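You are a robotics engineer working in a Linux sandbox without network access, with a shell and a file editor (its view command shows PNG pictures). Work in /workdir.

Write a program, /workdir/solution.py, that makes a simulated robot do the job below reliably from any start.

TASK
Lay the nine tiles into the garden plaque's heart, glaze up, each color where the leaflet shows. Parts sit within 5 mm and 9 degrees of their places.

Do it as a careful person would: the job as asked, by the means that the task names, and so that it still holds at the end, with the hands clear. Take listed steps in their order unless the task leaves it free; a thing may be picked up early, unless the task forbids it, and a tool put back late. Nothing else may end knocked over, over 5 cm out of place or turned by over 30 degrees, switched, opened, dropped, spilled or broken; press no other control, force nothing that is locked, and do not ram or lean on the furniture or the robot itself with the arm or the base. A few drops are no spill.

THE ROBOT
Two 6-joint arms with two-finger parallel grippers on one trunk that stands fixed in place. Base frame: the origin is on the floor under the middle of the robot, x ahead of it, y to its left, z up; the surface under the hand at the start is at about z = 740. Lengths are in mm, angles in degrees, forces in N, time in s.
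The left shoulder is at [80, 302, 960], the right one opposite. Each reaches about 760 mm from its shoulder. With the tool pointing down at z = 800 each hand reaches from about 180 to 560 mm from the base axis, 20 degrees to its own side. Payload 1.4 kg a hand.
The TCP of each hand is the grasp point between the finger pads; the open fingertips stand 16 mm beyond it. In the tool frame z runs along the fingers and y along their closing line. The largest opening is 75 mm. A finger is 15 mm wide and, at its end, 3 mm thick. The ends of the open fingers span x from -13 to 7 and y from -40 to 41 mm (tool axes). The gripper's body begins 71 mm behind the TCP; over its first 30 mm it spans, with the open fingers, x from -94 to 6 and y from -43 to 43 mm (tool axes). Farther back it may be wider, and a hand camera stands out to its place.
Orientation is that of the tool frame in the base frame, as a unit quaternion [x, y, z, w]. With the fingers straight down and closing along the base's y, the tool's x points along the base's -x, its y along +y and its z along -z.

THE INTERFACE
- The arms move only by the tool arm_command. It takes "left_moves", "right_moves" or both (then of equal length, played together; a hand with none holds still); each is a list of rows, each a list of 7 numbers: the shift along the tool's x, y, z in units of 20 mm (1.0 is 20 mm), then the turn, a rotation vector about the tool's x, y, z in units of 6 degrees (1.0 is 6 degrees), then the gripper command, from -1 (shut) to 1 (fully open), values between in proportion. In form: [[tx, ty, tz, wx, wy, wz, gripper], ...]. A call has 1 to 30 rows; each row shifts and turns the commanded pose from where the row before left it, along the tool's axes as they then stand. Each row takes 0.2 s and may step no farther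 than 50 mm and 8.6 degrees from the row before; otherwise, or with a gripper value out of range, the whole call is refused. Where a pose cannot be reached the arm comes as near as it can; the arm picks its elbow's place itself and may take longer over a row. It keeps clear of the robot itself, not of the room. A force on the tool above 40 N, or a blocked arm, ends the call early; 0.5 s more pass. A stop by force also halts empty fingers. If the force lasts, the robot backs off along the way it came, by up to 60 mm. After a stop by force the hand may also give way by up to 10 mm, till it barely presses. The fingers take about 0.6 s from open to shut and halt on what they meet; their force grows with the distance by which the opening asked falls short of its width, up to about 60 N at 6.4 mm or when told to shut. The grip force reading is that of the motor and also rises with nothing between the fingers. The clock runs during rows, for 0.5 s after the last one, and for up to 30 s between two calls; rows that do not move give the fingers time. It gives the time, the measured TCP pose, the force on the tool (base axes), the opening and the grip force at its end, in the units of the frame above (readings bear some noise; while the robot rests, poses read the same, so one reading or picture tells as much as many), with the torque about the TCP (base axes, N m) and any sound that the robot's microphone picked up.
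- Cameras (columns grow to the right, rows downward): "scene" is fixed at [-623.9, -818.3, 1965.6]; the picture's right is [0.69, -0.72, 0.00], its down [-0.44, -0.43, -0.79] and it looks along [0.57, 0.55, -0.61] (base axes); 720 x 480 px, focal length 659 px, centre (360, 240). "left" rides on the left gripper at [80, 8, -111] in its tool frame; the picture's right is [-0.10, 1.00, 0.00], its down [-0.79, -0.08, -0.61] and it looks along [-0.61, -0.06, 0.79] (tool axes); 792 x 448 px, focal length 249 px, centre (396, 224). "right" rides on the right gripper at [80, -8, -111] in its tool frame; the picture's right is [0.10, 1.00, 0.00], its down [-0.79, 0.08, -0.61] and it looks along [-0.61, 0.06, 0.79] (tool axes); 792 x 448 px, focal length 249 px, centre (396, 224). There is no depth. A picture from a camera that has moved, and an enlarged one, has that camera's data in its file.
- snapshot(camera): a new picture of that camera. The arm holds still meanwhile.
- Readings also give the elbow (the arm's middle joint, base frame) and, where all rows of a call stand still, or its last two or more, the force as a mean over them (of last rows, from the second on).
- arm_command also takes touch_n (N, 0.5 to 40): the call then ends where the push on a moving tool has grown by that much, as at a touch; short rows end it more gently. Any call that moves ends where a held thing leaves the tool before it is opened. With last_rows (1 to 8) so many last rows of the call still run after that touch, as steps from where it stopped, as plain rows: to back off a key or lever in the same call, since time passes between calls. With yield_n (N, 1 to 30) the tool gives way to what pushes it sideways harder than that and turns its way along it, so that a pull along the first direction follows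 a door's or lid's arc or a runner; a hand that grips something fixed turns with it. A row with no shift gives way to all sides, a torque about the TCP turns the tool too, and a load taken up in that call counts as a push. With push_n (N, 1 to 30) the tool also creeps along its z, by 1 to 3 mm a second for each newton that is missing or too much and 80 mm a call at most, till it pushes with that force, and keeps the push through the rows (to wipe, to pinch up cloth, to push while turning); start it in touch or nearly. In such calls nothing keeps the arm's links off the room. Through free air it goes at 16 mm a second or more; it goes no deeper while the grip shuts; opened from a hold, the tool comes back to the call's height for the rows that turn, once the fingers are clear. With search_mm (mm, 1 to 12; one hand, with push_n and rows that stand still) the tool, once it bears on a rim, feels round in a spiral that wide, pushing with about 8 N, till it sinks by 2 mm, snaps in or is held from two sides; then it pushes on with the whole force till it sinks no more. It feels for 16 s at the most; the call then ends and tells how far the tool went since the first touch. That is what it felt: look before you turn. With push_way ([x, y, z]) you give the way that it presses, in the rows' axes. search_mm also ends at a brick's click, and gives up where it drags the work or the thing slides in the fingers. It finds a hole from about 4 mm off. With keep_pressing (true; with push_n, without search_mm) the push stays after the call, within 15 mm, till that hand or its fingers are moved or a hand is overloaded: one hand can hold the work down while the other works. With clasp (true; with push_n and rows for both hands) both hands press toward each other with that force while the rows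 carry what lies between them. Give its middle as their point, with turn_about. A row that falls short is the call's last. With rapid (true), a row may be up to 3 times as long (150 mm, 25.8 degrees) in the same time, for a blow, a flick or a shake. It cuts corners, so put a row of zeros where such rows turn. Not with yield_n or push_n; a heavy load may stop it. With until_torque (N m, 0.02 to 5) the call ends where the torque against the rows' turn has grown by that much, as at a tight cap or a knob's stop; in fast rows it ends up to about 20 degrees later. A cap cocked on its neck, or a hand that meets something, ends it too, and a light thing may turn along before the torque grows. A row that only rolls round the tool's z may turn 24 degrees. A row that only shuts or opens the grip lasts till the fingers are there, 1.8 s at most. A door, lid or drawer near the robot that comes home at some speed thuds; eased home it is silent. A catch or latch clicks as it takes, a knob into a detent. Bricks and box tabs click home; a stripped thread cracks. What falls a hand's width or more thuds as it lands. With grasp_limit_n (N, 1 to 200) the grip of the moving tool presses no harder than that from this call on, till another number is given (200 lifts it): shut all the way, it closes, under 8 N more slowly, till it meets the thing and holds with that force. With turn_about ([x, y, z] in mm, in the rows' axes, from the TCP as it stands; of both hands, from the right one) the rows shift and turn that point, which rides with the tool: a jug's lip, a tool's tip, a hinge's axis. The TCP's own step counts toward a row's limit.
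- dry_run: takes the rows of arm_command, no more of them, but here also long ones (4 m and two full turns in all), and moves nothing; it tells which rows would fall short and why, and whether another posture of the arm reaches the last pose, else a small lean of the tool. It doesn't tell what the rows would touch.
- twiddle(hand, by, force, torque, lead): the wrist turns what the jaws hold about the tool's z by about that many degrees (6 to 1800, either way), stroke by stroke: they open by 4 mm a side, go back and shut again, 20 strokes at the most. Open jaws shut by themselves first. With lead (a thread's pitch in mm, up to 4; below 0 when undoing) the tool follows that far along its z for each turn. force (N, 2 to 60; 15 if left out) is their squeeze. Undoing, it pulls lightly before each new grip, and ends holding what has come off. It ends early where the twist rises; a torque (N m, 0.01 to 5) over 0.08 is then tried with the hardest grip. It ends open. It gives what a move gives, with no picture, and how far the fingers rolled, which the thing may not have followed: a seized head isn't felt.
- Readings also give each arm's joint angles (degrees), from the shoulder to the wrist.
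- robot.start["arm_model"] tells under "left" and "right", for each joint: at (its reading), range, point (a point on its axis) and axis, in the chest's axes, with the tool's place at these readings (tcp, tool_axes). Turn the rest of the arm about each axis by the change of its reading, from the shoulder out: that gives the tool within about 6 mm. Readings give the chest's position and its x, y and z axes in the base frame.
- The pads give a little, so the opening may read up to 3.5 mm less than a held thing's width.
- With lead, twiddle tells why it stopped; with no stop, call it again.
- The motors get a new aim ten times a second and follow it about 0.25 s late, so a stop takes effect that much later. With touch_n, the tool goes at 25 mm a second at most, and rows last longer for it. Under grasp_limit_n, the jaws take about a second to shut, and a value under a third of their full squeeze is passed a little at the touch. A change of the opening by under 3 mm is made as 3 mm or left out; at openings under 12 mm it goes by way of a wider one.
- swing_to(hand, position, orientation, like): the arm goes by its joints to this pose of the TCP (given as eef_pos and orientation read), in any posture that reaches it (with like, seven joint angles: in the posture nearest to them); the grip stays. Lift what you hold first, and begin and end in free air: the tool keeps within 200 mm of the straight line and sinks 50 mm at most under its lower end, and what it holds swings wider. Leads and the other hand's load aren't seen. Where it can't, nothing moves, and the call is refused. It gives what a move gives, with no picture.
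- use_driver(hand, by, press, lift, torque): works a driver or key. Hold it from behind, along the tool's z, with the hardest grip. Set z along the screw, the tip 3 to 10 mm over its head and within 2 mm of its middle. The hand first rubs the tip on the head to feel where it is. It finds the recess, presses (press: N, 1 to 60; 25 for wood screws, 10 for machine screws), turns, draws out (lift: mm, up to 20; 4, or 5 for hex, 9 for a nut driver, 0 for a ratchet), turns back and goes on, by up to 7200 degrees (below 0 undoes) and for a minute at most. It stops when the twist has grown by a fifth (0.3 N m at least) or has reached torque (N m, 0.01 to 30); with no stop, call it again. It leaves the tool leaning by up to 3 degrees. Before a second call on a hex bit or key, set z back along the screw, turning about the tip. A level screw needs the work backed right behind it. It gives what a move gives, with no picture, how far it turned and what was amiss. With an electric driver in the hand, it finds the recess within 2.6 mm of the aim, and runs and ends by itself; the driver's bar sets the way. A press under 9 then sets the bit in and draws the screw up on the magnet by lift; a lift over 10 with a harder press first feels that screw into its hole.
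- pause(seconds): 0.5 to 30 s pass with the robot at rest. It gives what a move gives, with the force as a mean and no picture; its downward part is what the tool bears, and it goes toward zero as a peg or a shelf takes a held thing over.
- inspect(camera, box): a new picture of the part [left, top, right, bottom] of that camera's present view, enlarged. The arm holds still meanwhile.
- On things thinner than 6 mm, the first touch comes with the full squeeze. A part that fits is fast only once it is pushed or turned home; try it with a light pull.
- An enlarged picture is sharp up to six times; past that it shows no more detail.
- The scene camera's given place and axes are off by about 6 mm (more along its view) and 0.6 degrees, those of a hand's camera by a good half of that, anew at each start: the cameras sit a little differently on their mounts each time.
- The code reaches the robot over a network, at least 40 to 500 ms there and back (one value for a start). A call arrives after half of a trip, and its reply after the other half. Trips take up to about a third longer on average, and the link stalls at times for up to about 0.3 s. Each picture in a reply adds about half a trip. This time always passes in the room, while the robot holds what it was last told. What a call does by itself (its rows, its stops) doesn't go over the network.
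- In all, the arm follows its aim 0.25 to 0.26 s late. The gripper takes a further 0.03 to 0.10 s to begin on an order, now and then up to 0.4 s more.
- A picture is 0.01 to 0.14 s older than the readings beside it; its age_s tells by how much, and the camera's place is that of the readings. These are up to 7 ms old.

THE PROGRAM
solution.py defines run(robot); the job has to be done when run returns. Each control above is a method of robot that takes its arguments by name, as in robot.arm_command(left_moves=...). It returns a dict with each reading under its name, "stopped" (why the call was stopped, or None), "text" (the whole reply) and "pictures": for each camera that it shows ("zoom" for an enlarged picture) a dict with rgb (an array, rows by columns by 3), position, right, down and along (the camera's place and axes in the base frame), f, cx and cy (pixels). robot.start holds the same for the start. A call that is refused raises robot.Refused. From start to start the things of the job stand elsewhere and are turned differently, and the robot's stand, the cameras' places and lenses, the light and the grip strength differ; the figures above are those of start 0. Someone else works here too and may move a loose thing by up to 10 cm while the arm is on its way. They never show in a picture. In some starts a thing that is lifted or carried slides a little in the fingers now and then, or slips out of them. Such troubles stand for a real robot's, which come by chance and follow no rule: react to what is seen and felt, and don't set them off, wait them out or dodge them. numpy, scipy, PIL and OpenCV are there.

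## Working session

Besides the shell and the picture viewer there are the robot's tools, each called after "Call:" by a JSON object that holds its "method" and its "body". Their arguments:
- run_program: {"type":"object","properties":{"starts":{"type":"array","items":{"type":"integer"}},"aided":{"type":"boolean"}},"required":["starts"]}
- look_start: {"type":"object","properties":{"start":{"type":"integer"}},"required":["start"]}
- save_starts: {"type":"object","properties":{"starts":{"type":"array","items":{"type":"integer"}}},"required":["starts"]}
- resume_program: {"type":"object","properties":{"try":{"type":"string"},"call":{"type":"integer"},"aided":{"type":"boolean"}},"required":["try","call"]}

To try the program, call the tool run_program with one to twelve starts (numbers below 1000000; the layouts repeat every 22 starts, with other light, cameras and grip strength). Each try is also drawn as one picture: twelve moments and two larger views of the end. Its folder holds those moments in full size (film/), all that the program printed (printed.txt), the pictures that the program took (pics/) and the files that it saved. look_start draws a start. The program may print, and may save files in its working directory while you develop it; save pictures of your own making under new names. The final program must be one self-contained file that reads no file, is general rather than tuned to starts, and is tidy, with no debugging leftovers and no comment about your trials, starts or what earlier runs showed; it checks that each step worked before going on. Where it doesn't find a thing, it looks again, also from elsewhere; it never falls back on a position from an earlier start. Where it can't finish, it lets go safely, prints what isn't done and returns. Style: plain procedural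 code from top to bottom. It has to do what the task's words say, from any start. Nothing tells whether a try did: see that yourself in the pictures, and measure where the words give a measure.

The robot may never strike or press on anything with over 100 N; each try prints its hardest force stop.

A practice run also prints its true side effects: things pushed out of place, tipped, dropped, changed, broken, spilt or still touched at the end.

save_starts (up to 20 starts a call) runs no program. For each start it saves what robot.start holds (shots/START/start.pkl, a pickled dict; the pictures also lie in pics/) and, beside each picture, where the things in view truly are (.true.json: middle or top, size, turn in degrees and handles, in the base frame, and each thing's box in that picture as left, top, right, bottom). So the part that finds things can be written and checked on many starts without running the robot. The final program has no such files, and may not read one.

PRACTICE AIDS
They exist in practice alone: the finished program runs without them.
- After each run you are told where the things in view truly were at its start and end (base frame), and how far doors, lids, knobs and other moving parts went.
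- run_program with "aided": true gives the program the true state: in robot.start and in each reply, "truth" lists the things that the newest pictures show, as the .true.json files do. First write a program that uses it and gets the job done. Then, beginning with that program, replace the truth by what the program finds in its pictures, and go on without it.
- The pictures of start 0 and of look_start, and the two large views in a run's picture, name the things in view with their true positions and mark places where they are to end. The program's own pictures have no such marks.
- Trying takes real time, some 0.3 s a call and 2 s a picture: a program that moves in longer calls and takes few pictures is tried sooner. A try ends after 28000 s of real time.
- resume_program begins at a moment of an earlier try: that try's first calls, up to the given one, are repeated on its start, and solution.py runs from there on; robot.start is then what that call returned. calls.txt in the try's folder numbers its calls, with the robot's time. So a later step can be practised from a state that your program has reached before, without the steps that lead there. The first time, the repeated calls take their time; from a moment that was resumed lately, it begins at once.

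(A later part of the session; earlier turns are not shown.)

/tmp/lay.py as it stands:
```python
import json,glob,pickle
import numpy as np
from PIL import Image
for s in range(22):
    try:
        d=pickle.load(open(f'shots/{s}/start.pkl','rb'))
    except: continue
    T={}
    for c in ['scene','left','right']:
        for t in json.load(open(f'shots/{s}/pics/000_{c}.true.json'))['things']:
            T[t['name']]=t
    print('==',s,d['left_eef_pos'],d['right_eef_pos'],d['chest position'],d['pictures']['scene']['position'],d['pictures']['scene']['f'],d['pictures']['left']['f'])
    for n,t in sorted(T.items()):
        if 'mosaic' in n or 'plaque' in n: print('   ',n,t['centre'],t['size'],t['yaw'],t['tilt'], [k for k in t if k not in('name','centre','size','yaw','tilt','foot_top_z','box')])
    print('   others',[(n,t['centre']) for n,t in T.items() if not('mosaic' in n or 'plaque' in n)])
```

```bash
cd /workdir; mkdir -p tmp; cat > /tmp/mont.py <<'E'
import pickle,numpy as np,cv2
ims=[]
for s in range(22):
    d=pickle.load(open(f'shots/{s}/start.pkl','rb'))
    im=d['pictures']['scene']['rgb'].copy()
    cv2.putText(im,str(s),(10,40),0,1.2,(255,255,0),2)
    ims.append(im)
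ims+= [ims[0]*0]*2
for k in range(4):
    a=ims[k*6:k*6+6]
    m=np.vstack([np.hstack(a[:3]),np.hstack(a[3:])])
    cv2.imwrite(f'tmp/m{k}.png',m[...,::-1])
E
python3 /tmp/mont.py; python3 /tmp/lay.py | tail -26
```

```text
    white mosaic tile [351.0, -454.0, 747.0] [52.0, 52.0, 15.0] 58.0 0 []
    yellow mosaic tile [648.0, 206.0, 747.0] [50.0, 36.0, 15.0] 176.0 0 []
   others []
== 20 [278.6, 439.5, 981.6] [342.9, -193.7, 958.0] [0.1, 0.1, 960.0] [ 114.1 -212.2 2152.6] 659.4 248.9
    blue mosaic tile [428.0, -313.0, 747.0] [103.0, 52.0, 15.0] 173.0 0 []
    garden plaque [515.0, -100.0, 749.0] [238.0, 238.0, 18.0] -90.0 0 []
    green mosaic tile [539.0, 260.0, 747.0] [51.0, 51.0, 15.0] -60.0 0 []
    orange mosaic tile [346.0, 103.0, 747.0] [52.0, 52.0, 15.0] 68.0 0 []
    pink mosaic tile [426.0, 318.0, 747.0] [52.0, 52.0, 15.0] 69.0 0 []
    purple mosaic tile [659.0, -281.0, 747.0] [36.0, 50.0, 15.0] -47.0 0 []
    red mosaic tile [514.0, -449.0, 747.0] [52.0, 52.0, 15.0] 20.0 0 []
    teal mosaic tile [493.0, 86.0, 747.0] [52.0, 105.0, 15.0] -74.0 0 []
    white mosaic tile [422.0, -411.0, 747.0] [52.0, 52.0, 15.0] 150.0 0 []
    yellow mosaic tile [639.0, 114.0, 747.0] [50.0, 36.0, 15.0] 142.0 0 []
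   others []
== 21 [250.4, 481.3, 1011.5] [275.2, -446.4, 1000.2] [0.0, 0.1, 959.9] [  74.3 -484.2 1672.4] 491.3 248.9
    blue mosaic tile [532.0, -236.0, 747.0] [103.0, 52.0, 15.0] 2.0 0 []
    green mosaic tile [595.0, 189.0, 747.0] [51.0, 51.0, 15.0] 87.0 0 []
    orange mosaic tile [519.0, 475.0, 747.0] [52.0, 52.0, 15.0] 3.0 0 []
    pink mosaic tile [491.0, 277.0, 747.0] [52.0, 52.0, 15.0] 125.0 0 []
    purple mosaic tile [658.0, -325.0, 747.0] [36.0, 50.0, 15.0] -72.0 0 []
    red mosaic tile [404.0, -175.0, 747.0] [52.0, 52.0, 15.0] -42.0 0 []
    teal mosaic tile [365.0, 351.0, 747.0] [52.0, 105.0, 15.0] -142.0 0 []
    white mosaic tile [475.0, -405.0, 747.0] [52.0, 52.0, 15.0] 42.0 0 []
    yellow mosaic tile [601.0, 277.0, 747.0] [50.0, 36.0, 15.0] -89.0 0 []
   others [('green candle jar', [465.0, -615.0, 771.0]), ('purple candle jar', [515.0, -530.0, 771.0]), ('blue candle jar', [560.0, -615.0, 771.0])]
```

View /workdir/tmp/m0.png

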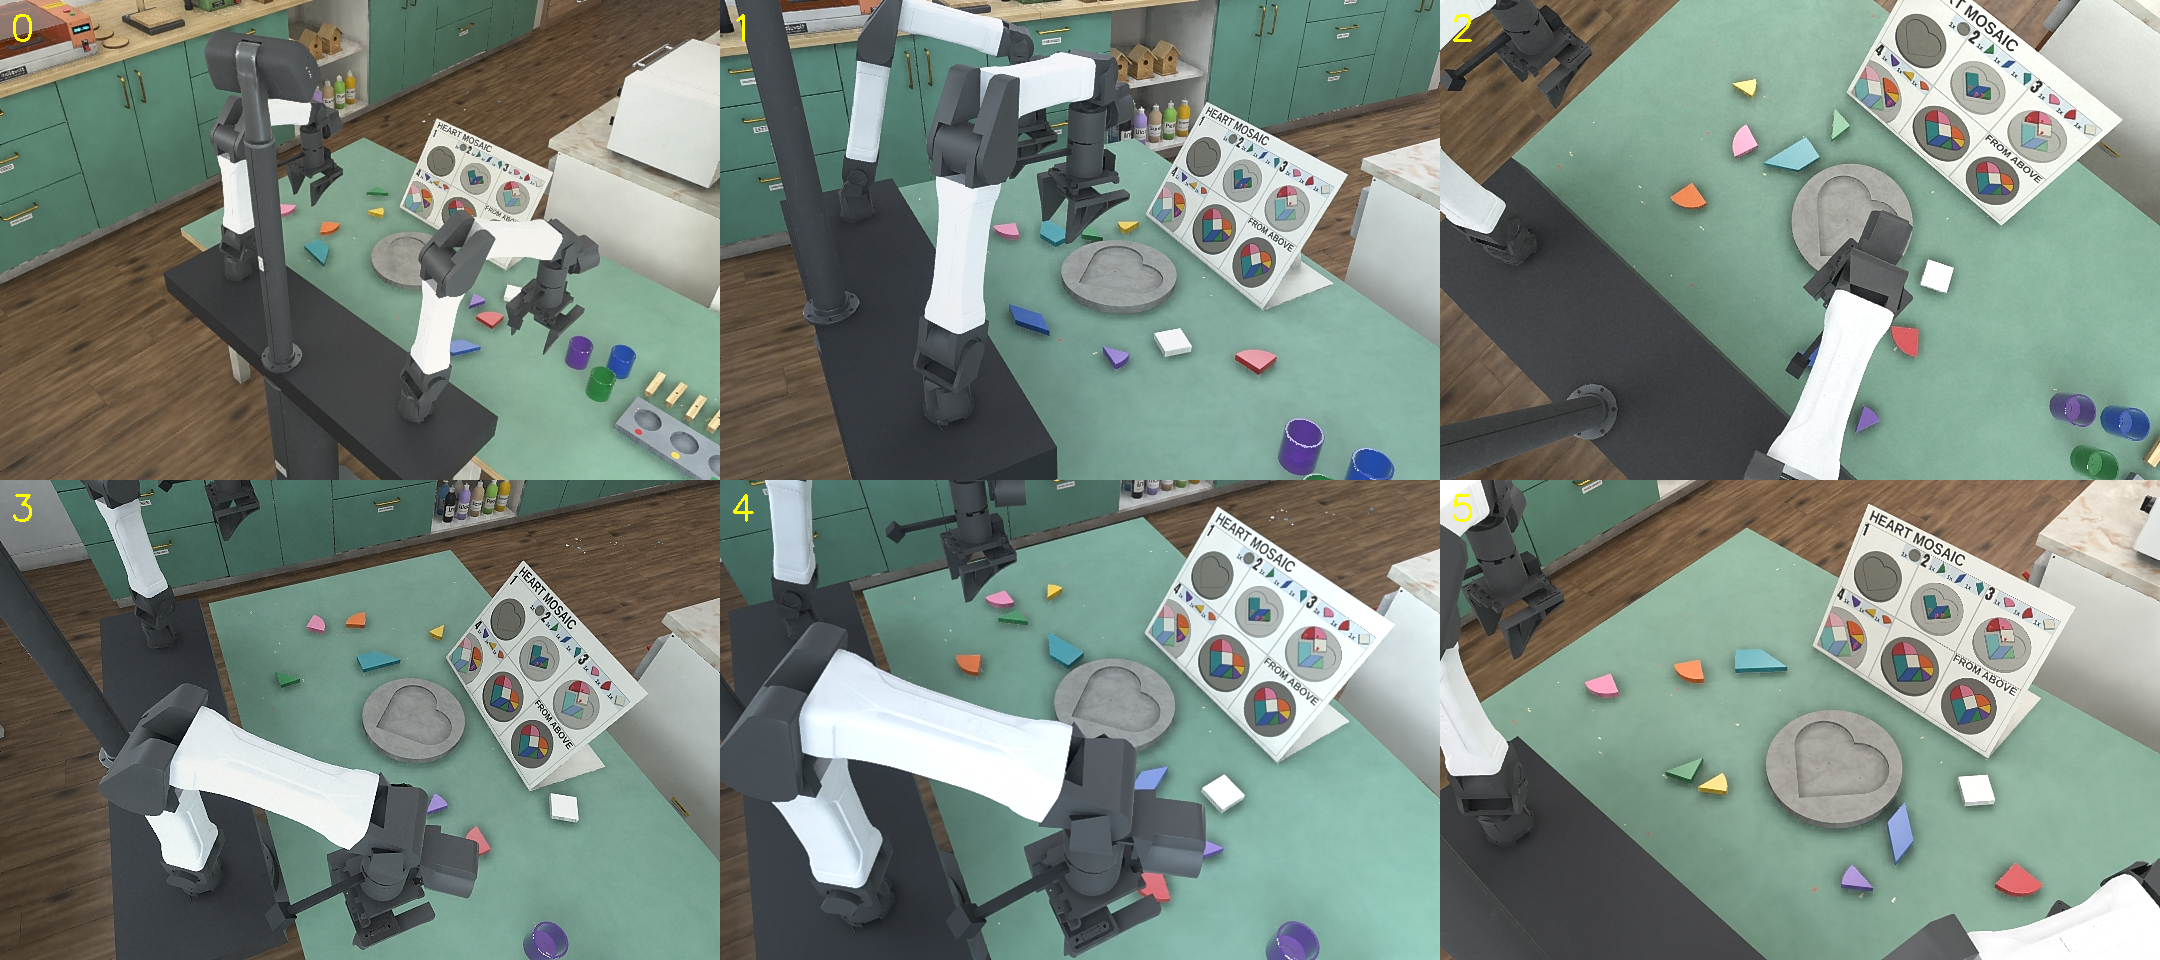

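View /workdir/tmp/m1.png

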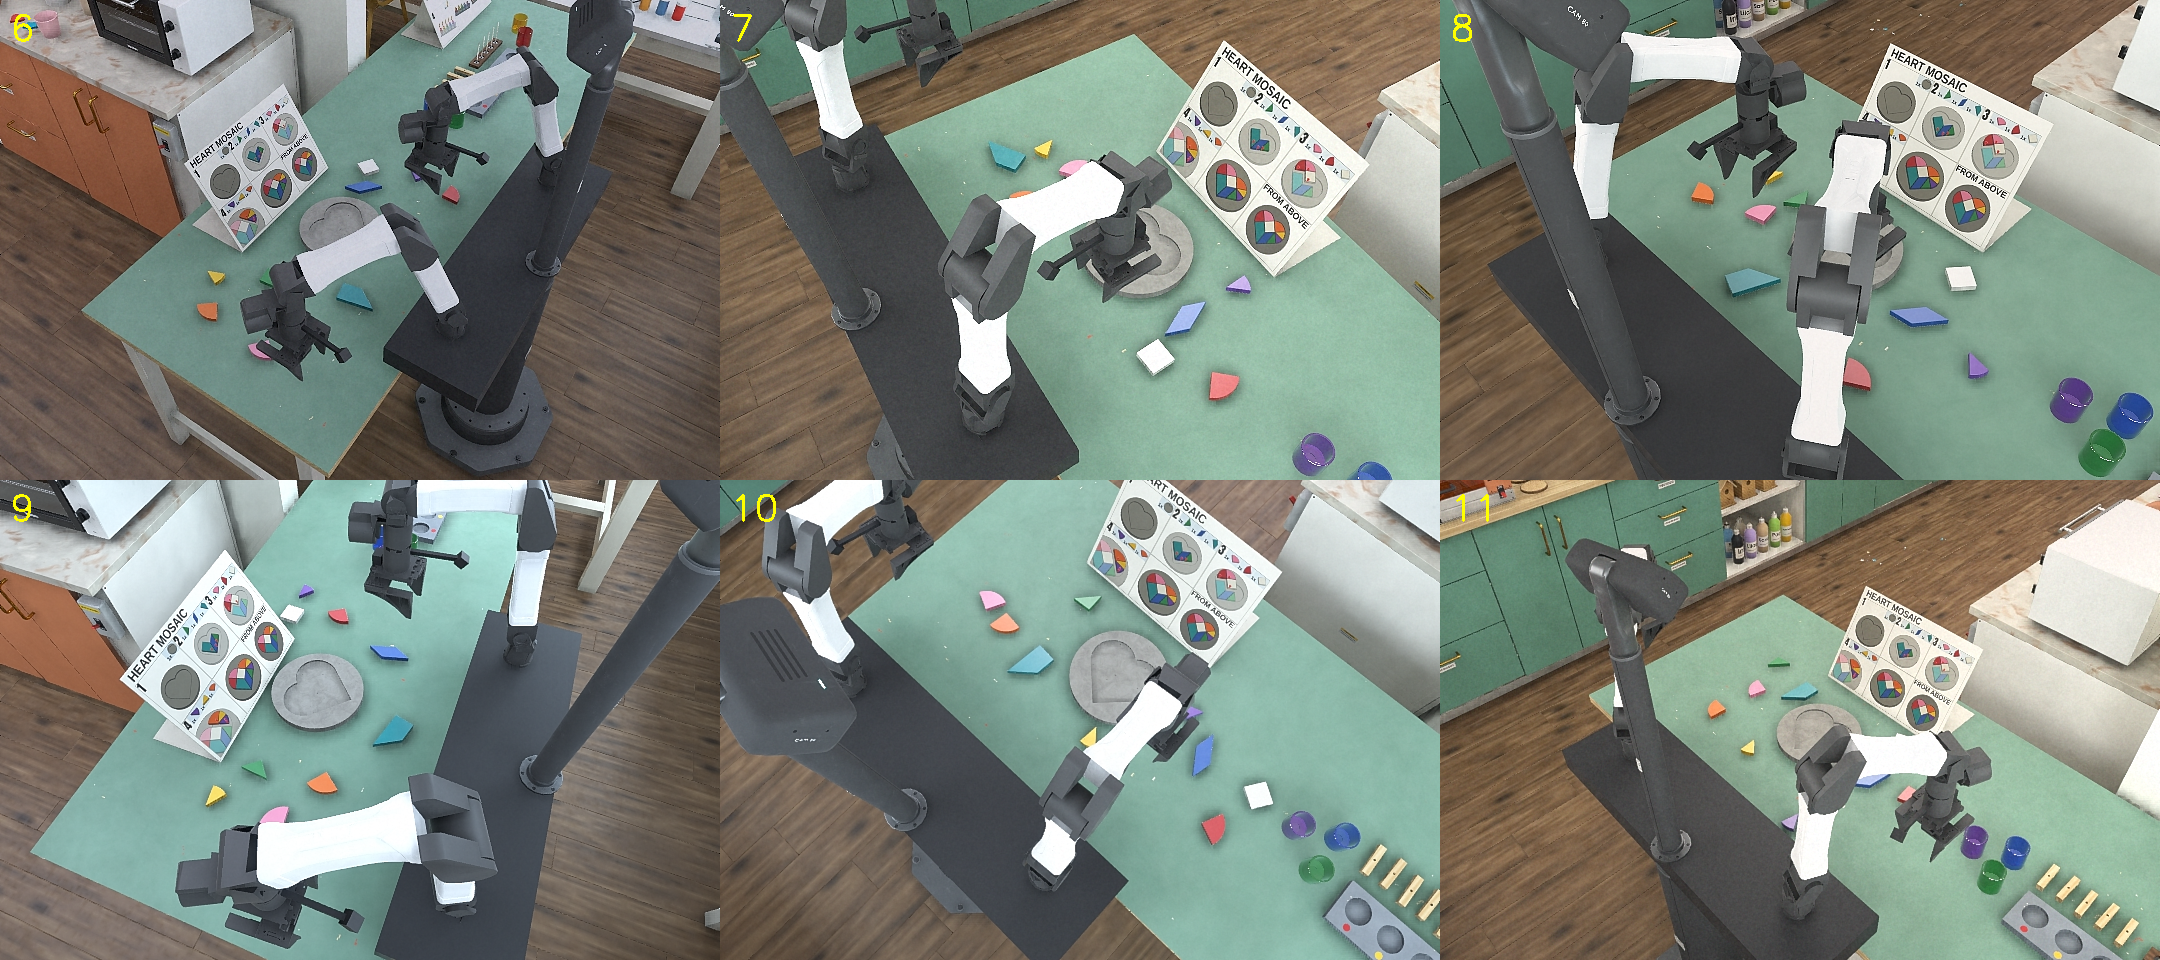

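```bash
cd /workdir; cat > solution.py <<'E'
import numpy as np, pickle
def run(robot):
    print(robot.start.get('truth'))
    out={}
    for name,box in [('leaf',[370,10,650,290]),('above',[490,180,580,270]),('fin',[430,150,520,240]),('s2',[450,80,560,170]),('s3',[530,100,650,200]),('s4',[370,110,460,200]),('plaque',[320,220,470,360])]:
        r=robot.inspect(camera='scene',box=box)
        print(r['text'])
        print({k:{a:(b.shape if a=='rgb' else b) for a,b in p.items()} for k,p in r['pictures'].items()})
    r=robot.snapshot(camera='left')
    print(r.keys()); print(r['text'])
    r=robot.inspect(camera='left',box=[300,100,500,300])
    print({k:{a:(b.shape if a=='rgb' else b) for a,b in p.items()} for k,p in r['pictures'].items()})
    r=robot.inspect(camera='left',box=[200,0,596,224])
    print({k:{a:(b.shape if a=='rgb' else b) for a,b in p.items()} for k,p in r['pictures'].items()})
    r=robot.dry_run(left_moves=[[0,0,5,0,0,0,1],[-40,0,0,0,0,0,1]])
    print(r)
    r=robot.arm_command(left_moves=[[0,0,1,0,0,0,1]])
    print({k:v for k,v in r.items() if k!='pictures'}, r['pictures'].keys())
    print([m for m in dir(robot) if not m.startswith('_')])
E
```

```text
(no output)
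```

Call:
{"method": "run_program", "body": {"starts": [5], "aided": true}}

```text
start 5: the program ran to its end; ended at 9 s after 12 calls; force stops 0; side effects: none; picture: runs/004_start5/film.png
truly, at the start (base frame, mm): teal mosaic tile middle [619.0, 323.0, 747.0], turned 44.0 degrees; orange mosaic tile middle [499.0, 406.0, 747.0], turned 145.0 degrees; green mosaic tile middle [341.0, 250.0, 747.0], turned -69.0 degrees; yellow mosaic tile middle [344.0, 174.0, 747.0], turned -13.0 degrees; pink mosaic tile middle [360.0, 504.0, 747.0], turned 157.0 degrees; blue mosaic tile middle [483.0, -116.0, 747.0], turned -179.0 degrees; red mosaic tile middle [528.0, -310.0, 747.0], turned 84.0 degrees; purple mosaic tile middle [362.0, -114.0, 747.0], turned 169.0 degrees; white mosaic tile middle [637.0, -167.0, 747.0], turned -44.0 degrees; green candle jar middle [465.0, -565.0, 771.0], turned -90.0 degrees; purple candle jar middle [515.0, -480.0, 771.0], turned -90.0 degrees; blue candle jar middle [560.0, -565.0, 771.0], turned -90.0 degrees; wick bar middle [575.0, -650.0, 748.0], turned 2.0 degrees; wick bar middle [580.0, -698.0, 748.0], turned -1.0 degrees
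truly, at the end (base frame, mm): teal mosaic tile middle [619.0, 323.0, 747.0], turned 44.0 degrees; orange mosaic tile middle [499.0, 406.0, 747.0], turned 145.0 degrees; green mosaic tile middle [341.0, 250.0, 747.0], turned -69.0 degrees; yellow mosaic tile middle [344.0, 174.0, 747.0], turned -13.0 degrees; pink mosaic tile middle [360.0, 504.0, 747.0], turned 157.0 degrees; blue mosaic tile middle [483.0, -116.0, 747.0], turned -179.0 degrees; red mosaic tile middle [528.0, -310.0, 747.0], turned 84.0 degrees; purple mosaic tile middle [362.0, -114.0, 747.0], turned 169.0 degrees; white mosaic tile middle [637.0, -167.0, 747.0], turned -44.0 degrees; green candle jar middle [465.0, -565.0, 771.0], turned -90.0 degrees; purple candle jar middle [515.0, -480.0, 771.0], turned -90.0 degrees; blue candle jar middle [560.0, -565.0, 771.0], turned -90.0 degrees; wick bar middle [575.0, -650.0, 748.0], turned 2.0 degrees; wick bar middle [580.0, -698.0, 748.0], turned -1.0 degrees
, 'right_ft_force': [-0.1, -0.1, -0.4], 'right_ft_torque': [-0.01, -0.01, 0.0], 'right_gripper_width': 74.9, 'right_grasp_force': 0.1, 'right_joint angles': [-22.7, 6.9, 0.0, 102.8, 70.6, 90.9, -22.5], 'right_elbow': [108.0, -320.2, 1222.0], "left joints allow a turn about the tool's z of": [70.0, -170.0], 'chest position': [0.0, 0.0, 960.1], 'chest axes': [[1.0, 0.0, 0.0], [0.0, 1.0, 0.0], [0.0, 0.0, 1.0]], 'truth': [{'name': 'teal mosaic tile', 'centre': [619.0, 323.0, 747.0], 'size': [52.0, 105.0, 15.0], 'yaw': 44.0, 'tilt': 0, 'foot_top_z': [740.0, 755.0]}, {'name': 'orange mosaic tile', 'centre': [499.0, 406.0, 747.0], 'size': [52.0, 52.0, 15.0], 'yaw': 145.0, 'tilt': 0, 'foot_top_z': [740.0, 755.0]}, {'name': 'green mosaic tile', 'centre': [341.0, 250.0, 747.0], 'size': [51.0, 51.0, 15.0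], 'yaw': -69.0, 'tilt': 0, 'foot_top_z': [740.0, 755.0]}, {'name': 'yellow mosaic tile', 'centre': [344.0, 174.0, 747.0], 'size': [50.0, 36.0, 15.0], 'yaw': -13.0, 'tilt': 0, 'foot_top_z': [740.0, 755.0]}, {'name': 'pink mosaic tile', 'centre': [360.0, 504.0, 747.0], 'size': [52.0, 52.0, 15.0], 'yaw': 157.0, 'tilt': 0, 'foot_top_z': [740.0, 755.0]}, {'name': 'blue mosaic tile', 'centre': [483.0, -116.0, 747.0], 'size': [103.0, 52.0, 15.0], 'yaw': -179.0, 'tilt': 0, 'foot_top_z': [740.0, 755.0]}, {'name': 'red mosaic tile', 'centre': [528.0, -310.0, 747.0], 'size': [52.0, 52.0, 15.0], 'yaw': 84.0, 'tilt': 0, 'foot_top_z': [740.0, 755.0]}, {'name': 'purple mosaic tile', 'centre': [362.0, -114.0, 747.0], 'size': [36.0, 50.0, 15.0], 'yaw': 169.0, 'tilt': 0, 'foot_top_z': [740.0, 755.0]}, {'name': 'white mosaic tile', 'centre': [637.0, -167.0, 747.0], 'size': [52.0, 52.0, 15.0], 'yaw': -44.0, 'tilt': 0, 'foot_top_z': [740.0, 755.0]}, {'name': 'green candle jar', 'centre': [465.0, -565.0, 771.0], 'size': [56.0, 56.0, 62.0], 'yaw': -90.0, 'tilt': 0, 'foot_top_z': [740.0, 802.0]}, {'name': 'purple candle jar', 'centre': [515.0, -480.0, 771.0], 'size': [56.0, 56.0, 62.0], 'yaw': -90.0, 'tilt': 0, 'foot_top_z': [740.0, 802.0]}, {'name': 'blue candle jar', 'centre': [560.0, -565.0, 771.0], 'size': [56.0, 56.0, 62.0], 'yaw': -90.0, 'tilt': 0, 'foot_top_z': [740.0, 802.0]}, {'name': 'wick bar', 'centre': [575.0, -650.0, 748.0], 'size': [76.0, 16.0, 16.0], 'yaw': 2.0, 'tilt': 0, 'foot_top_z': [740.0, 756.0]}, {'name': 'wick bar', 'centre': [580.0, -698.0, 748.0], 'size': [76.0, 16.0, 16.0], 'yaw': -1.0, 'tilt': 0, 'foot_top_z': [740.0, 756.0]}]} dict_keys([])
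['Refused', 'start']
```

```bash
cd /workdir; ls -R runs/004_start5; cut -c1-900 runs/004_start5/printed.txt | grep -v -E '^(left_|right_|chest|time_s)' ; cat runs/004_start5/calls.txt
```

```text
runs/004_start5:
calls.txt
film
film.png
pics
printed.txt
solution.py

runs/004_start5/film:
00_0s.png
01_0s.png
02_0s.png
03_5s.png
04_5s.png
05_5s.png
06_5s.png
07_5s.png
08_5s.png
09_9s.png
10_9s.png
11_9s.png

runs/004_start5/pics:
000_left.json
000_left.png
000_right.json
000_right.png
000_scene.json
000_scene.png
001_zoom.json
001_zoom.png
002_zoom.json
002_zoom.png
003_zoom.json
003_zoom.png
004_zoom.json
004_zoom.png
005_zoom.json
005_zoom.png
006_zoom.json
006_zoom.png
007_zoom.json
007_zoom.png
008_left.json
008_left.png
010_zoom.json
010_zoom.png
011_zoom.json
011_zoom.png
[{'name': 'teal mosaic tile', 'centre': [619.0, 323.0, 747.0], 'size': [52.0, 105.0, 15.0], 'yaw': 44.0, 'tilt': 0, 'foot_top_z': [740.0, 755.0]}, {'name': 'orange mosaic tile', 'centre': [499.0, 406.0, 747.0], 'size': [52.0, 52.0, 15.0], 'yaw': 145.0, 'tilt': 0, 'foot_top_z': [740.0, 755.0]}, {'name': 'green mosaic tile', 'centre': [341.0, 250.0, 747.0], 'size': [51.0, 51.0, 15.0], 'yaw': -69.0, 'tilt': 0, 'foot_top_z': [740.0, 755.0]}, {'name': 'yellow mosaic tile', 'centre': [344.0, 174.0, 747.0], 'size': [50.0, 36.0, 15.0], 'yaw': -13.0, 'tilt': 0, 'foot_top_z': [740.0, 755.0]}, {'name': 'pink mosaic tile', 'centre': [360.0, 504.0, 747.0], 'size': [52.0, 52.0, 15.0], 'yaw': 157.0, 'tilt': 0, 'foot_top_z': [740.0, 755.0]}, {'name': 'blue mosaic tile', 'centre': [483.0, -116.0, 747.0], 'size': [103.0, 52.0, 15.0], 'yaw': -179.0, 'tilt': 0, 'foot_top_z': [740.0, 755.0]}, {'name': 'red m
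1.71 times; it has an f, cx and cy of its own
{'zoom': {'position': array([ -28.6, -329.3, 1720. ]), 'right': array([ 0.6574, -0.7536,  0.    ]), 'down': array([-0.5943, -0.5184, -0.6149]), 'along': array([ 0.4634,  0.4042, -0.7886]), 'f': 1124.9, 'cx': 102.9, 'cy': 394.3, 'age_s': 0.034, 'rgb': (480, 720, 3)}}
5.33 times; it has an f, cx and cy of its own
{'zoom': {'position': array([ -28.6, -329.3, 1720. ]), 'right': array([ 0.6574, -0.7536,  0.    ]), 'down': array([-0.5943, -0.5184, -0.6149]), 'along': array([ 0.4634,  0.4042, -0.7886]), 'f': 3499.7, 'cx': -573.3, 'cy': 320.0, 'age_s': 0.024, 'rgb': (480, 720, 3)}}
5.33 times; it has an f, cx and cy of its own
{'zoom': {'position': array([ -28.6, -329.3, 1720. ]), 'right': array([ 0.6574, -0.7536,  0.    ]), 'down': array([-0.5943, -0.5184, -0.6149]), 'along': array([ 0.4634,  0.4042, -0.7886]), 'f': 3499.7, 'cx': -253.3, 'cy': 480.0, 'age_s': 0.02, 'rgb': (480, 720, 3)}}
5.33 times; it has an f, cx and cy of its own
{'zoom': {'position': array([ -28.6, -329.3, 1720. ]), 'right': array([ 0.6574, -0.7536,  0.    ]), 'down': array([-0.5943, -0.5184, -0.6149]), 'along': array([ 0.4634,  0.4042, -0.7886]), 'f': 3499.7, 'cx': -413.3, 'cy': 853.3, 'age_s': 0.036, 'rgb': (480, 720, 3)}}
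4.80 times; it has an f, cx and cy of its own
{'zoom': {'position': array([ -28.6, -329.3, 1720. ]), 'right': array([ 0.6574, -0.7536,  0.    ]), 'down': array([-0.5943, -0.5184, -0.6149]), 'along': array([ 0.4634,  0.4042, -0.7886]), 'f': 3149.7, 'cx': -744.0, 'cy': 672.0, 'age_s': 0.049, 'rgb': (480, 720, 3)}}
5.33 times; it has an f, cx and cy of its own
{'zoom': {'position': array([ -28.6, -329.3, 1720. ]), 'right': array([ 0.6574, -0.7536,  0.    ]), 'down': array([-0.5943, -0.5184, -0.6149]), 'along': array([ 0.4634,  0.4042, -0.7886]), 'f': 3499.7, 'cx': 66.7, 'cy': 693.3, 'age_s': 0.042, 'rgb': (480, 720, 3)}}
3.43 times; it has an f, cx and cy of its own
{'zoom': {'position': array([ -28.6, -329.3, 1720. ]), 'right': array([ 0.6574, -0.7536,  0.    ]), 'down': array([-0.5943, -0.5184, -0.6149]), 'along': array([ 0.4634,  0.4042, -0.7886]), 'f': 2249.8, 'cx': 240.0, 'cy': 68.6, 'age_s': 0.025, 'rgb': (480, 720, 3)}}
dict_keys(['stopped', 'text', 'taken', 'truth', 'pictures'])
taken
{'zoom': {'position': array([ 143.8,  510.3, 1101.4]), 'right': array([0.0957, 0.9954, 0.0086]), 'down': array([ 0.7923, -0.0813,  0.6046]), 'along': array([ 0.6025, -0.051 , -0.7965]), 'f': 557.6, 'cx': 387.0, 'cy': 277.8, 'age_s': 0.049, 'rgb': (448, 792, 3)}}
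{'zoom': {'position': array([ 143.8,  510.3, 1101.4]), 'right': array([0.0957, 0.9954, 0.0086]), 'down': array([ 0.7923, -0.0813,  0.6046]), 'along': array([ 0.6025, -0.051 , -0.7965]), 'f': 497.8, 'cx': 392.0, 'cy': 448.0, 'age_s': 0.028, 'rgb': (448, 792, 3)}}
{'stopped': None, 'text': 'left hand would fall short: row 2 (row 2: joint 4 at its end (1 is at the shoulder); short by 546.0 mm and 0.0 degrees; no clear posture reaches the last pose from here)', 'left hand would fall short': 'row 2 (row 2: joint 4 at its end (1 is at the shoulder); short by 546.0 mm and 0.0 degrees; no clear posture reaches the last pose from here)', 'truth': [{'name': 'teal mosaic tile', 'centre': [619.0, 323.0, 747.0], 'size': [52.0, 105.0, 15.0], 'yaw': 44.0, 'tilt': 0, 'foot_top_z': [740.0, 755.0]}, {'name': 'orange mosaic tile', 'centre': [499.0, 406.0, 747.0], 'size': [52.0, 52.0, 15.0], 'yaw': 145.0, 'tilt': 0, 'foot_top_z': [740.0, 755.0]}, {'name': 'green mosaic tile', 'centre': [341.0, 250.0, 747.0], 'size': [51.0, 51.0, 15.0], 'yaw': -69.0, 'tilt': 0, 'foot_top_z': [740.0, 755.0]}, {'name': 'yellow mosaic tile', 'centre': [344.0, 174.0, 747.0], 'size': [50
{'stopped': None, 'text': "time_s: 8.5\nleft_eef_pos: [223.8, 504.4, 972.8]\nleft_orientation: [-0.002, 1.0, 0.006, -0.004]\nleft_ft_force: [1.2, 2.1, 2.9]\nleft_ft_torque: [-0.06, 0.06, 0.01]\nleft_gripper_width: 74.9\nleft_grasp_force: 0.0\nleft_joint angles: [-44.1, 4.0, 0.0, 102.2, 73.6, 90.8, -43.9]\nleft_elbow: [87.9, 327.0, 1223.1]\nright_eef_pos: [293.4, -418.7, 956.4]\nright_orientation: [0.002, 1.0, -0.007, -0.004]\nright_ft_force: [-0.1, -0.1, -0.4]\nright_ft_torque: [-0.01, -0.01, 0.0]\nright_gripper_width: 74.9\nright_grasp_force: 0.1\nright_joint angles: [-22.7, 6.9, 0.0, 102.8, 70.6, 90.9, -22.5]\nright_elbow: [108.0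, -320.2, 1222.0]\nleft joints allow a turn about the tool's z of: [70.0, -170.0]\nchest position: [0.0, 0.0, 960.1]\nchest axes: [[1.0, 0.0, 0.0], [0.0, 1.0, 0.0], [0.0, 0.0, 1.0]]", 'time_s': 8.5, 'left_eef_pos': [223.8, 504.4, 972.8], 'left_orientation': [-0
['Refused', 'start']
1 0.3 s inspect
2 1.1 s inspect
3 1.8 s inspect
4 2.5 s inspect
5 3.2 s inspect
6 3.9 s inspect
7 4.6 s inspect
8 5.2 s snapshot
9 5.9 s inspect
10 6.6 s inspect
11 7.3 s dry_run
12 8.5 s arm_command
```

View /workdir/runs/004_start5/pics/001_zoom.png

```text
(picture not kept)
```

View /workdir/runs/004_start5/pics/002_zoom.png

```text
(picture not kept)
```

View /workdir/runs/004_start5/pics/007_zoom.png

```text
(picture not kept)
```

View /workdir/runs/004_start5/film.png

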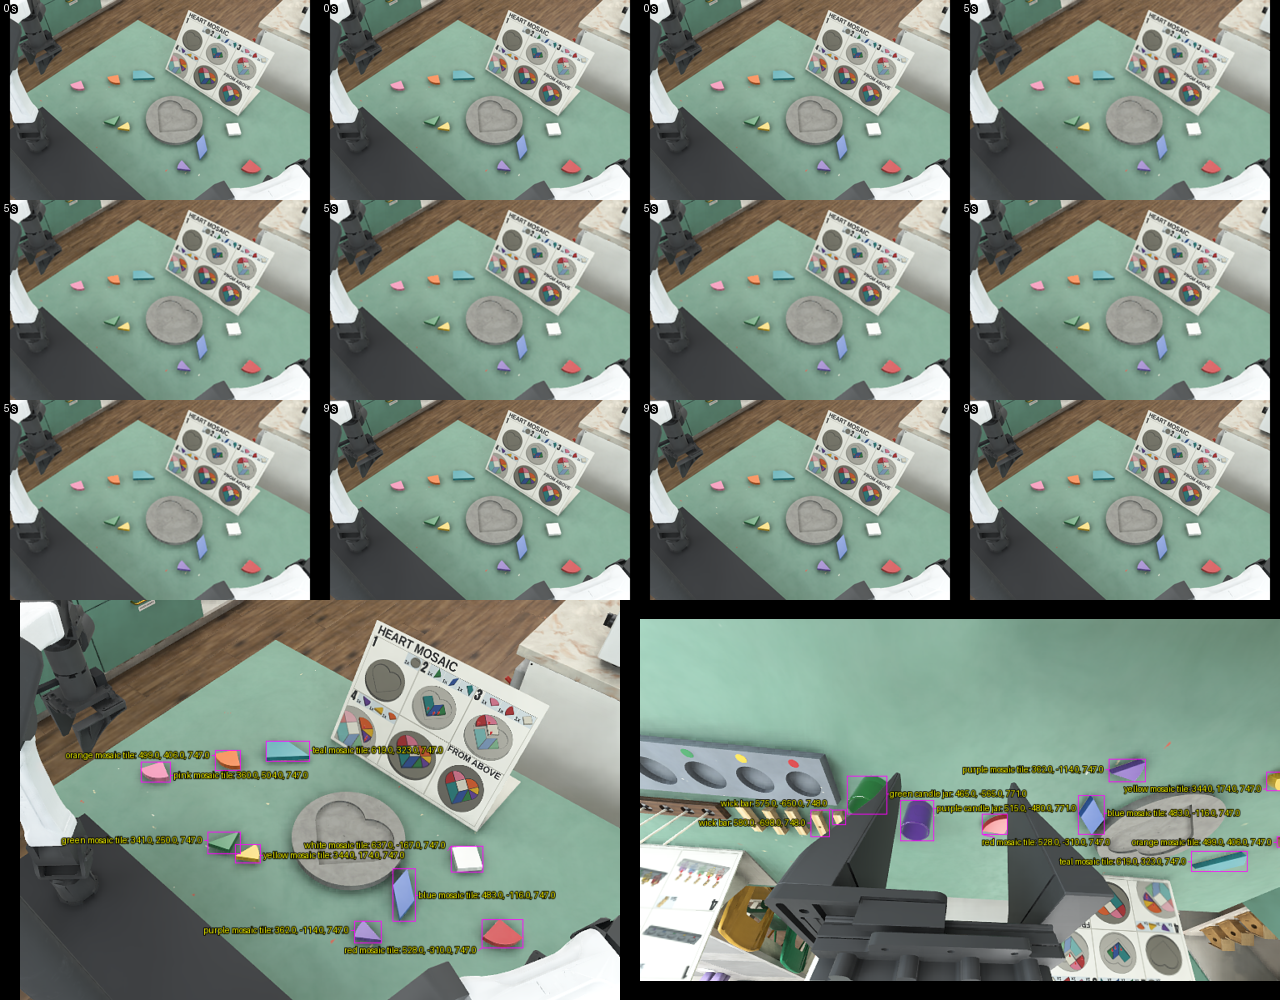

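```bash
cd /workdir; mkdir -p dev; cat > dev/kin0.py <<'E'
import pickle,numpy as np
from scipy.spatial.transform import Rotation as Rot
np.set_printoptions(precision=2,suppress=True,linewidth=150)
def load(s): return pickle.load(open(f'/workdir/shots/{s}/start.pkl','rb'))
def fk(m,q,pts=False):
    R=np.eye(3);t=np.zeros(3);P=[];A=[]
    for a,p,ax,qi in zip(m['at'],m['point'],m['axis'],q):
        ax=np.array(ax);p=np.array(p)
        P.append(R@p+t);A.append(R@ax)
        if not ax.any(): continue
        Ri=Rot.from_rotvec(ax/np.linalg.norm(ax)*np.radians(qi-a)).as_matrix()
        t=R@(p-Ri@p)+t;R=R@Ri
    out=R@np.array(m['tcp'])+t+[0,0,960],R@np.array(m['tool_axes']).T
    return (out,np.array(P),np.array(A)) if pts else out
if __name__=='__main__':
  for s in (0,1,6):
    d=load(s)
    for h in ('left','right'):
        (p,R),P,A=fk(d['arm_model'][h],[0,90,0,0,0,90,0],True)
        print(s,h,p,R.ravel());print(np.hstack([P,A]))
E
python3 dev/kin0.py
```

```text
0 left [829.42 300.01 975.98] [-0.  0.  1. -0.  1. -0. -1. -0. -0.]
[[ 60.   300.   -40.9    0.     0.    -1.  ]
 [ 79.99 299.93  -0.     0.     1.     0.  ]
 [ 79.99 299.93   0.     0.     0.     0.  ]
 [344.02 299.98   0.04   0.     1.    -0.  ]
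 [589.07 299.96  60.02   0.     1.     0.  ]
 [663.11 299.94  99.47   0.     0.     1.  ]
 [698.4  299.92  59.96  -1.     0.     0.  ]]
0 right [ 829.34 -300.05  975.86] [ 0. -0.  1. -0.  1.  0. -1. -0.  0.]
[[  60.   -300.    -40.9     0.      0.      1.  ]
 [  80.02 -299.93   -0.      0.      1.      0.  ]
 [  80.02 -299.93   -0.      0.      0.      0.  ]
 [ 344.06 -299.95   -0.01    0.      1.      0.  ]
 [ 589.1  -300.01   59.94    0.      1.      0.  ]
 [ 663.09 -300.01   99.41    0.     -0.     -1.  ]
 [ 698.41 -300.02   59.91    1.      0.      0.  ]]
1 left [829.3  299.97 976.02] [ 0.  0.  1. -0.  1. -0. -1. -0.  0.]
[[ 60.   300.   -40.9    0.     0.    -1.  ]
 [ 80.02 300.     0.     0.     1.     0.  ]
 [ 80.02 300.     0.     0.     0.     0.  ]
 [344.02 299.94   0.01   0.     1.    -0.  ]
 [589.02 299.91  59.98   0.     1.     0.  ]
 [662.95 299.91  99.45  -0.     0.     1.  ]
 [698.32 300.    60.    -1.     0.    -0.  ]]
1 right [ 829.24 -300.06  975.91] [ 0. -0.  1.  0.  1.  0. -1.  0.  0.]
[[  60.   -300.    -40.9     0.      0.      1.  ]
 [  79.97 -299.93   -0.      0.      1.      0.  ]
 [  79.97 -299.93    0.      0.      0.      0.  ]
 [ 343.98 -299.96   -0.07    0.      1.     -0.  ]
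 [ 588.97 -299.98   59.94    0.      1.     -0.  ]
 [ 662.92 -300.03   99.36    0.     -0.     -1.  ]
 [ 698.28 -300.03   59.94    1.      0.      0.  ]]
6 left [829.3  299.96 975.96] [ 0.  0.  1. -0.  1.  0. -1. -0.  0.]
[[ 60.   300.   -40.9    0.     0.    -1.  ]
 [ 79.96 299.95   0.     0.     1.     0.  ]
 [ 79.96 299.95   0.     0.     0.     0.  ]
 [343.97 299.94   0.01   0.     1.    -0.  ]
 [589.01 300.01  60.     0.     1.     0.  ]
 [662.93 300.02  99.45  -0.     0.     1.  ]
 [698.22 299.96  59.99  -1.    -0.    -0.  ]]
6 right [ 829.25 -300.06  975.99] [-0.  0.  1.  0.  1. -0. -1.  0.  0.]
[[  60.   -300.    -40.9     0.      0.      1.  ]
 [  80.01 -299.97    0.      0.      1.      0.  ]
 [  80.01 -299.97    0.      0.      0.      0.  ]
 [ 343.98 -300.03   -0.      0.      1.      0.  ]
 [ 588.99 -300.03   60.06    0.      1.      0.  ]
 [ 662.96 -300.04   99.53   -0.      0.     -1.  ]
 [ 698.3  -300.04   60.05    1.     -0.      0.  ]]
```

View /workdir/runs/004_start5/pics/011_zoom.png

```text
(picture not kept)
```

```bash
cd /workdir; cat > dev/kin1.py <<'E'
import numpy as np
from kin0 import *
L1=264.;L2=np.hypot(245,60);A2=np.arctan2(60,245)
def ik(h,p,R):
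    s=1 if h=='left' else -1
    x,y,z=R.T
    w=p-166.3*z-44*x-np.array([60,300*s,960])
    az=np.arctan2(w[1],w[0]); e=np.array([np.cos(az),np.sin(az),0]); n=np.array([-e[1],e[0],0])
    pitch=np.arctan2(-z[2],z@e)
    yaw=np.arcsin(z@n)
    d=np.cos(pitch)*e-np.sin(pitch)*np.array([0,0,1])
    up=np.cross(d,n)
    roll=np.arctan2(np.cross(-up,x)@z,-up@x)
    w1=w-74*d; r=w1@e-20; hh=w1[2]; D=np.hypot(r,hh)
    c=(D*D-L1*L1-L2*L2)/(2*L1*L2)
    if c>1: return None,D
    b=np.arccos(c); el=np.arctan2(hh,r)+np.arctan2(L2*np.sin(b),L1+L2*np.cos(b))
    q2=np.pi/2-el;q4=b+A2;q5=pitch+np.pi/2-q2-q4
    q=np.degrees([-s*az,q2,0,q4,q5,np.pi/2+s*yaw,-s*roll])
    return q,D
def tool(yaw,lean):
    R0=np.diag([-1.,1,-1])
    return Rot.from_euler('z',yaw,degrees=True).as_matrix()@Rot.from_euler('y',-lean,degrees=True).as_matrix()@R0
if __name__=='__main__':
    d=load(0)
    for h in ('left','right'):
        q=[20,30,0,70,50,70,40]
        print(ik(h,*fk(d['arm_model'][h],q)))
    a=54
    G={'green':((1.72,.28),[135]),'blue':((1,.5),[135,90]),'teal':((.5,1.35),[0]),'white':((1.5,1.5),[0,90]),'red':((.63,2.37),[135,105,165]),'pink':((1.37,2.37),[45,15,75]),
       'orange':((2.37,1.37),[45,15,75]),'yellow':((2.65,.68),[90,45,-22.5]),'purple':((2.32,.35),[0,45,-67.5])}
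    for P in [(515,-100),(515,0),(515,100),(565,-50),(565,0),(565,50)]:
        print(P)
        for n,(c,dirs) in G.items():
            u=np.array([1,-1])/2**.5;v=np.array([1,1])/2**.5
            p=np.array(P)+[-85,0]+a*(c[0]*u+c[1]*v)
            s=''
            for dd in dirs:
                for h in ('left','right'):
                    best=None
                    for k in (0,180):
                        yaw=dd-45-90+k
                        for lean in sorted(range(-40,50,2),key=abs):
                            q,D=ik(h,np.array([*p,765.]),tool(yaw,lean))
                            if q is not None and D<505 and abs(q[4])<86 and abs(q[6])<114:
                                if best is None or abs(lean)<abs(best[0]): best=(lean,int(q[6]))
                                break
                    s+=f' {dd}{h[0]}:{best}'
            print('  ',n,p,s)
E
cd dev; python3 kin1.py
```

```text
(array([20.  , 30.  ,  0.  , 70.02, 49.99, 70.  , 40.  ]), np.float64(455.2899376423857))
(array([20.  , 29.99,  0.  , 70.02, 49.99, 70.  , 39.99]), np.float64(455.300596076059))
(515, -100)
   green [ 506.37 -154.98]  135l:None 135r:(0, 16)
   blue [ 487.28 -119.09]  135l:(36, 42) 135r:(0, 21) 90l:(30, 0) 90r:(0, 63)
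   teal [500.64 -67.54]  0l:None 0r:(6, -16)
   white [ 544.55 -100.  ]  0l:None 0r:(12, -21) 90l:(36, -4) 90r:(0, -107)
   red [544.55 -33.56]  135l:(30, 33) 135r:(20, 28) 105l:(26, 4) 105r:(-14, -113) 165l:None 165r:(18, -1)
   pink [572.81 -61.82]  45l:None 45r:(-20, 106) 15l:None 15r:(24, -34) 75l:(40, -22) 75r:None
   orange [ 572.81 -138.18]  45l:None 45r:(-4, 101) 15l:None 15r:(16, -41) 75l:None 75r:(-20, -92)
   yellow [ 557.15 -175.22]  90l:None 90r:(6, 56) 45l:None 45r:(0, 99) -22.5l:None -22.5r:(8, -8)
   purple [ 531.95 -175.22]  0l:None 0r:(2, -28) 45l:None 45r:(0, 99) -67.5l:None -67.5r:(2, 34)
(515, 0)
   green [506.37 -54.98]  135l:(26, 37) 135r:(8, 27)
   blue [487.28 -19.09]  135l:(14, 35) 135r:(8, 31) 90l:(14, -7) 90r:(0, 73)
   teal [500.64  32.46]  0l:(0, -98) 0r:(18, -7)
   white [544.55   0.  ]  0l:None 0r:(22, -12) 90l:(22, -12) 90r:None
   red [544.55  66.44]  135l:(16, 25) 135r:(36, 35) 105l:(14, -4) 105r:None 165l:(18, 55) 165r:(32, 6)
   pink [572.81  38.18]  45l:(-26, 107) 45r:None 15l:None 15r:(36, -24) 75l:(26, -32) 75r:None
   orange [572.81 -38.18]  45l:None 45r:(-26, 107) 15l:None 15r:(26, -32) 75l:(36, -24) 75r:None
   yellow [557.15 -75.22]  90l:(36, -7) 90r:(-8, -103) 45l:None 45r:(-6, 108) -22.5l:None -22.5r:(16, 1)
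   purple [531.95 -75.22]  0l:None 0r:(12, -18) 45l:(44, -49) 45r:(0, 110) -67.5l:(32, 14) -67.5r:(12, 46)
(515, 100)
   green [506.37  45.02]  135l:(10, 28) 135r:(24, 36)
   blue [487.28  80.91]  135l:(0, 24) 135r:(28, 40) 90l:(0, -16) 90r:None
   teal [500.64 132.46]  0l:(0, -109) 0r:(34, 0)
   white [544.55 100.  ]  0l:(0, -107) 0r:(36, -4) 90l:(12, -21) 90r:None
   red [544.55 166.44]  135l:(6, 14) 135r:None 105l:(6, -13) 105r:None 165l:(4, 42) 165r:None
   pink [572.81 138.18]  45l:(-4, 101) 45r:None 15l:(-20, -92) 15r:None 75l:(16, -41) 75r:None
   orange [572.81  61.82]  45l:(-20, 106) 45r:None 15l:None 15r:(40, -22) 75l:(24, -34) 75r:None
   yellow [557.15  24.78]  90l:(22, -15) 90r:None 45l:(-16, 111) 45r:(44, -56) -22.5l:(28, 51) -22.5r:(28, 10)
   purple [531.95  24.78]  0l:(44, 81) 0r:(24, -10) 45l:(-10, 113) 45r:(34, -55) -67.5l:(16, 7) -67.5r:(34, 57)
(565, -50)
   green [ 556.37 -104.98]  135l:None 135r:(14, 20)
   blue [537.28 -69.09]  135l:(36, 35) 135r:(14, 25) 90l:(30, -6) 90r:(0, -104)
   teal [550.64 -17.54]  0l:None 0r:(22, -14)
   white [594.55 -50.  ]  0l:None 0r:(28, -19) 90l:(40, -10) 90r:None
   red [594.55  16.44]  135l:(34, 26) 135r:(38, 28) 105l:(30, -1) 105r:None 165l:None 165r:(34, 0)
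   pink [622.81 -11.82]  45l:None 45r:None 15l:None 15r:(44, -28) 75l:(46, -26) 75r:None
   orange [622.81 -88.18]  45l:None 45r:None 15l:None 15r:(36, -37) 75l:None 75r:None
   yellow [ 607.15 -125.22]  90l:None 90r:(-24, -108) 45l:None 45r:None -22.5l:None -22.5r:(24, -4)
   purple [ 581.95 -125.22]  0l:None 0r:(18, -25) 45l:None 45r:(-20, 98) -67.5l:None -67.5r:(20, 40)
(565, 0)
   green [556.37 -54.98]  135l:(38, 33) 135r:(20, 25)
   blue [537.28 -19.09]  135l:(26, 32) 135r:(20, 29) 90l:(24, -10) 90r:None
   teal [550.64  32.46]  0l:None 0r:(28, -10)
   white [594.55   0.  ]  0l:None 0r:(34, -14) 90l:(34, -14) 90r:None
   red [594.55  66.44]  135l:(26, 22) 135r:(48, 29) 105l:(26, -6) 105r:None 165l:(36, 53) 165r:(42, 3)
   pink [622.81  38.18]  45l:None 45r:None 15l:None 15r:None 75l:(40, -32) 75r:None
   orange [622.81 -38.18]  45l:None 45r:None 15l:None 15r:(40, -32) 75l:None 75r:None
   yellow [607.15 -75.22]  90l:(46, -8) 90r:None 45l:None 45r:None -22.5l:None -22.5r:(28, 0)
   purple [581.95 -75.22]  0l:None 0r:(22, -21) 45l:None 45r:(-30, 102) -67.5l:(42, 11) -67.5r:(26, 45)
(565, 50)
   green [556.37  -4.98]  135l:(28, 30) 135r:(26, 29)
   blue [537.28  30.91]  135l:(18, 28) 135r:(28, 33) 90l:(18, -15) 90r:None
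   teal [550.64  82.46]  0l:(0, -106) 0r:(36, -6)
   white [594.55  50.  ]  0l:None 0r:(40, -10) 90l:(28, -19) 90r:None
   red [594.55 116.44]  135l:(22, 18) 135r:None 105l:(22, -10) 105r:None 165l:(26, 48) 165r:None
   pink [622.81  88.18]  45l:None 45r:None 15l:None 15r:None 75l:(36, -37) 75r:None
   orange [622.81  11.82]  45l:None 45r:None 15l:None 15r:(46, -26) 75l:(44, -28) 75r:None
   yellow [607.15 -25.22]  90l:(40, -12) 90r:None 45l:None 45r:None -22.5l:None -22.5r:(32, 3)
   purple [581.95 -25.22]  0l:None 0r:(28, -16) 45l:None 45r:(-40, 108) -67.5l:(34, 8) -67.5r:(38, 49)
```

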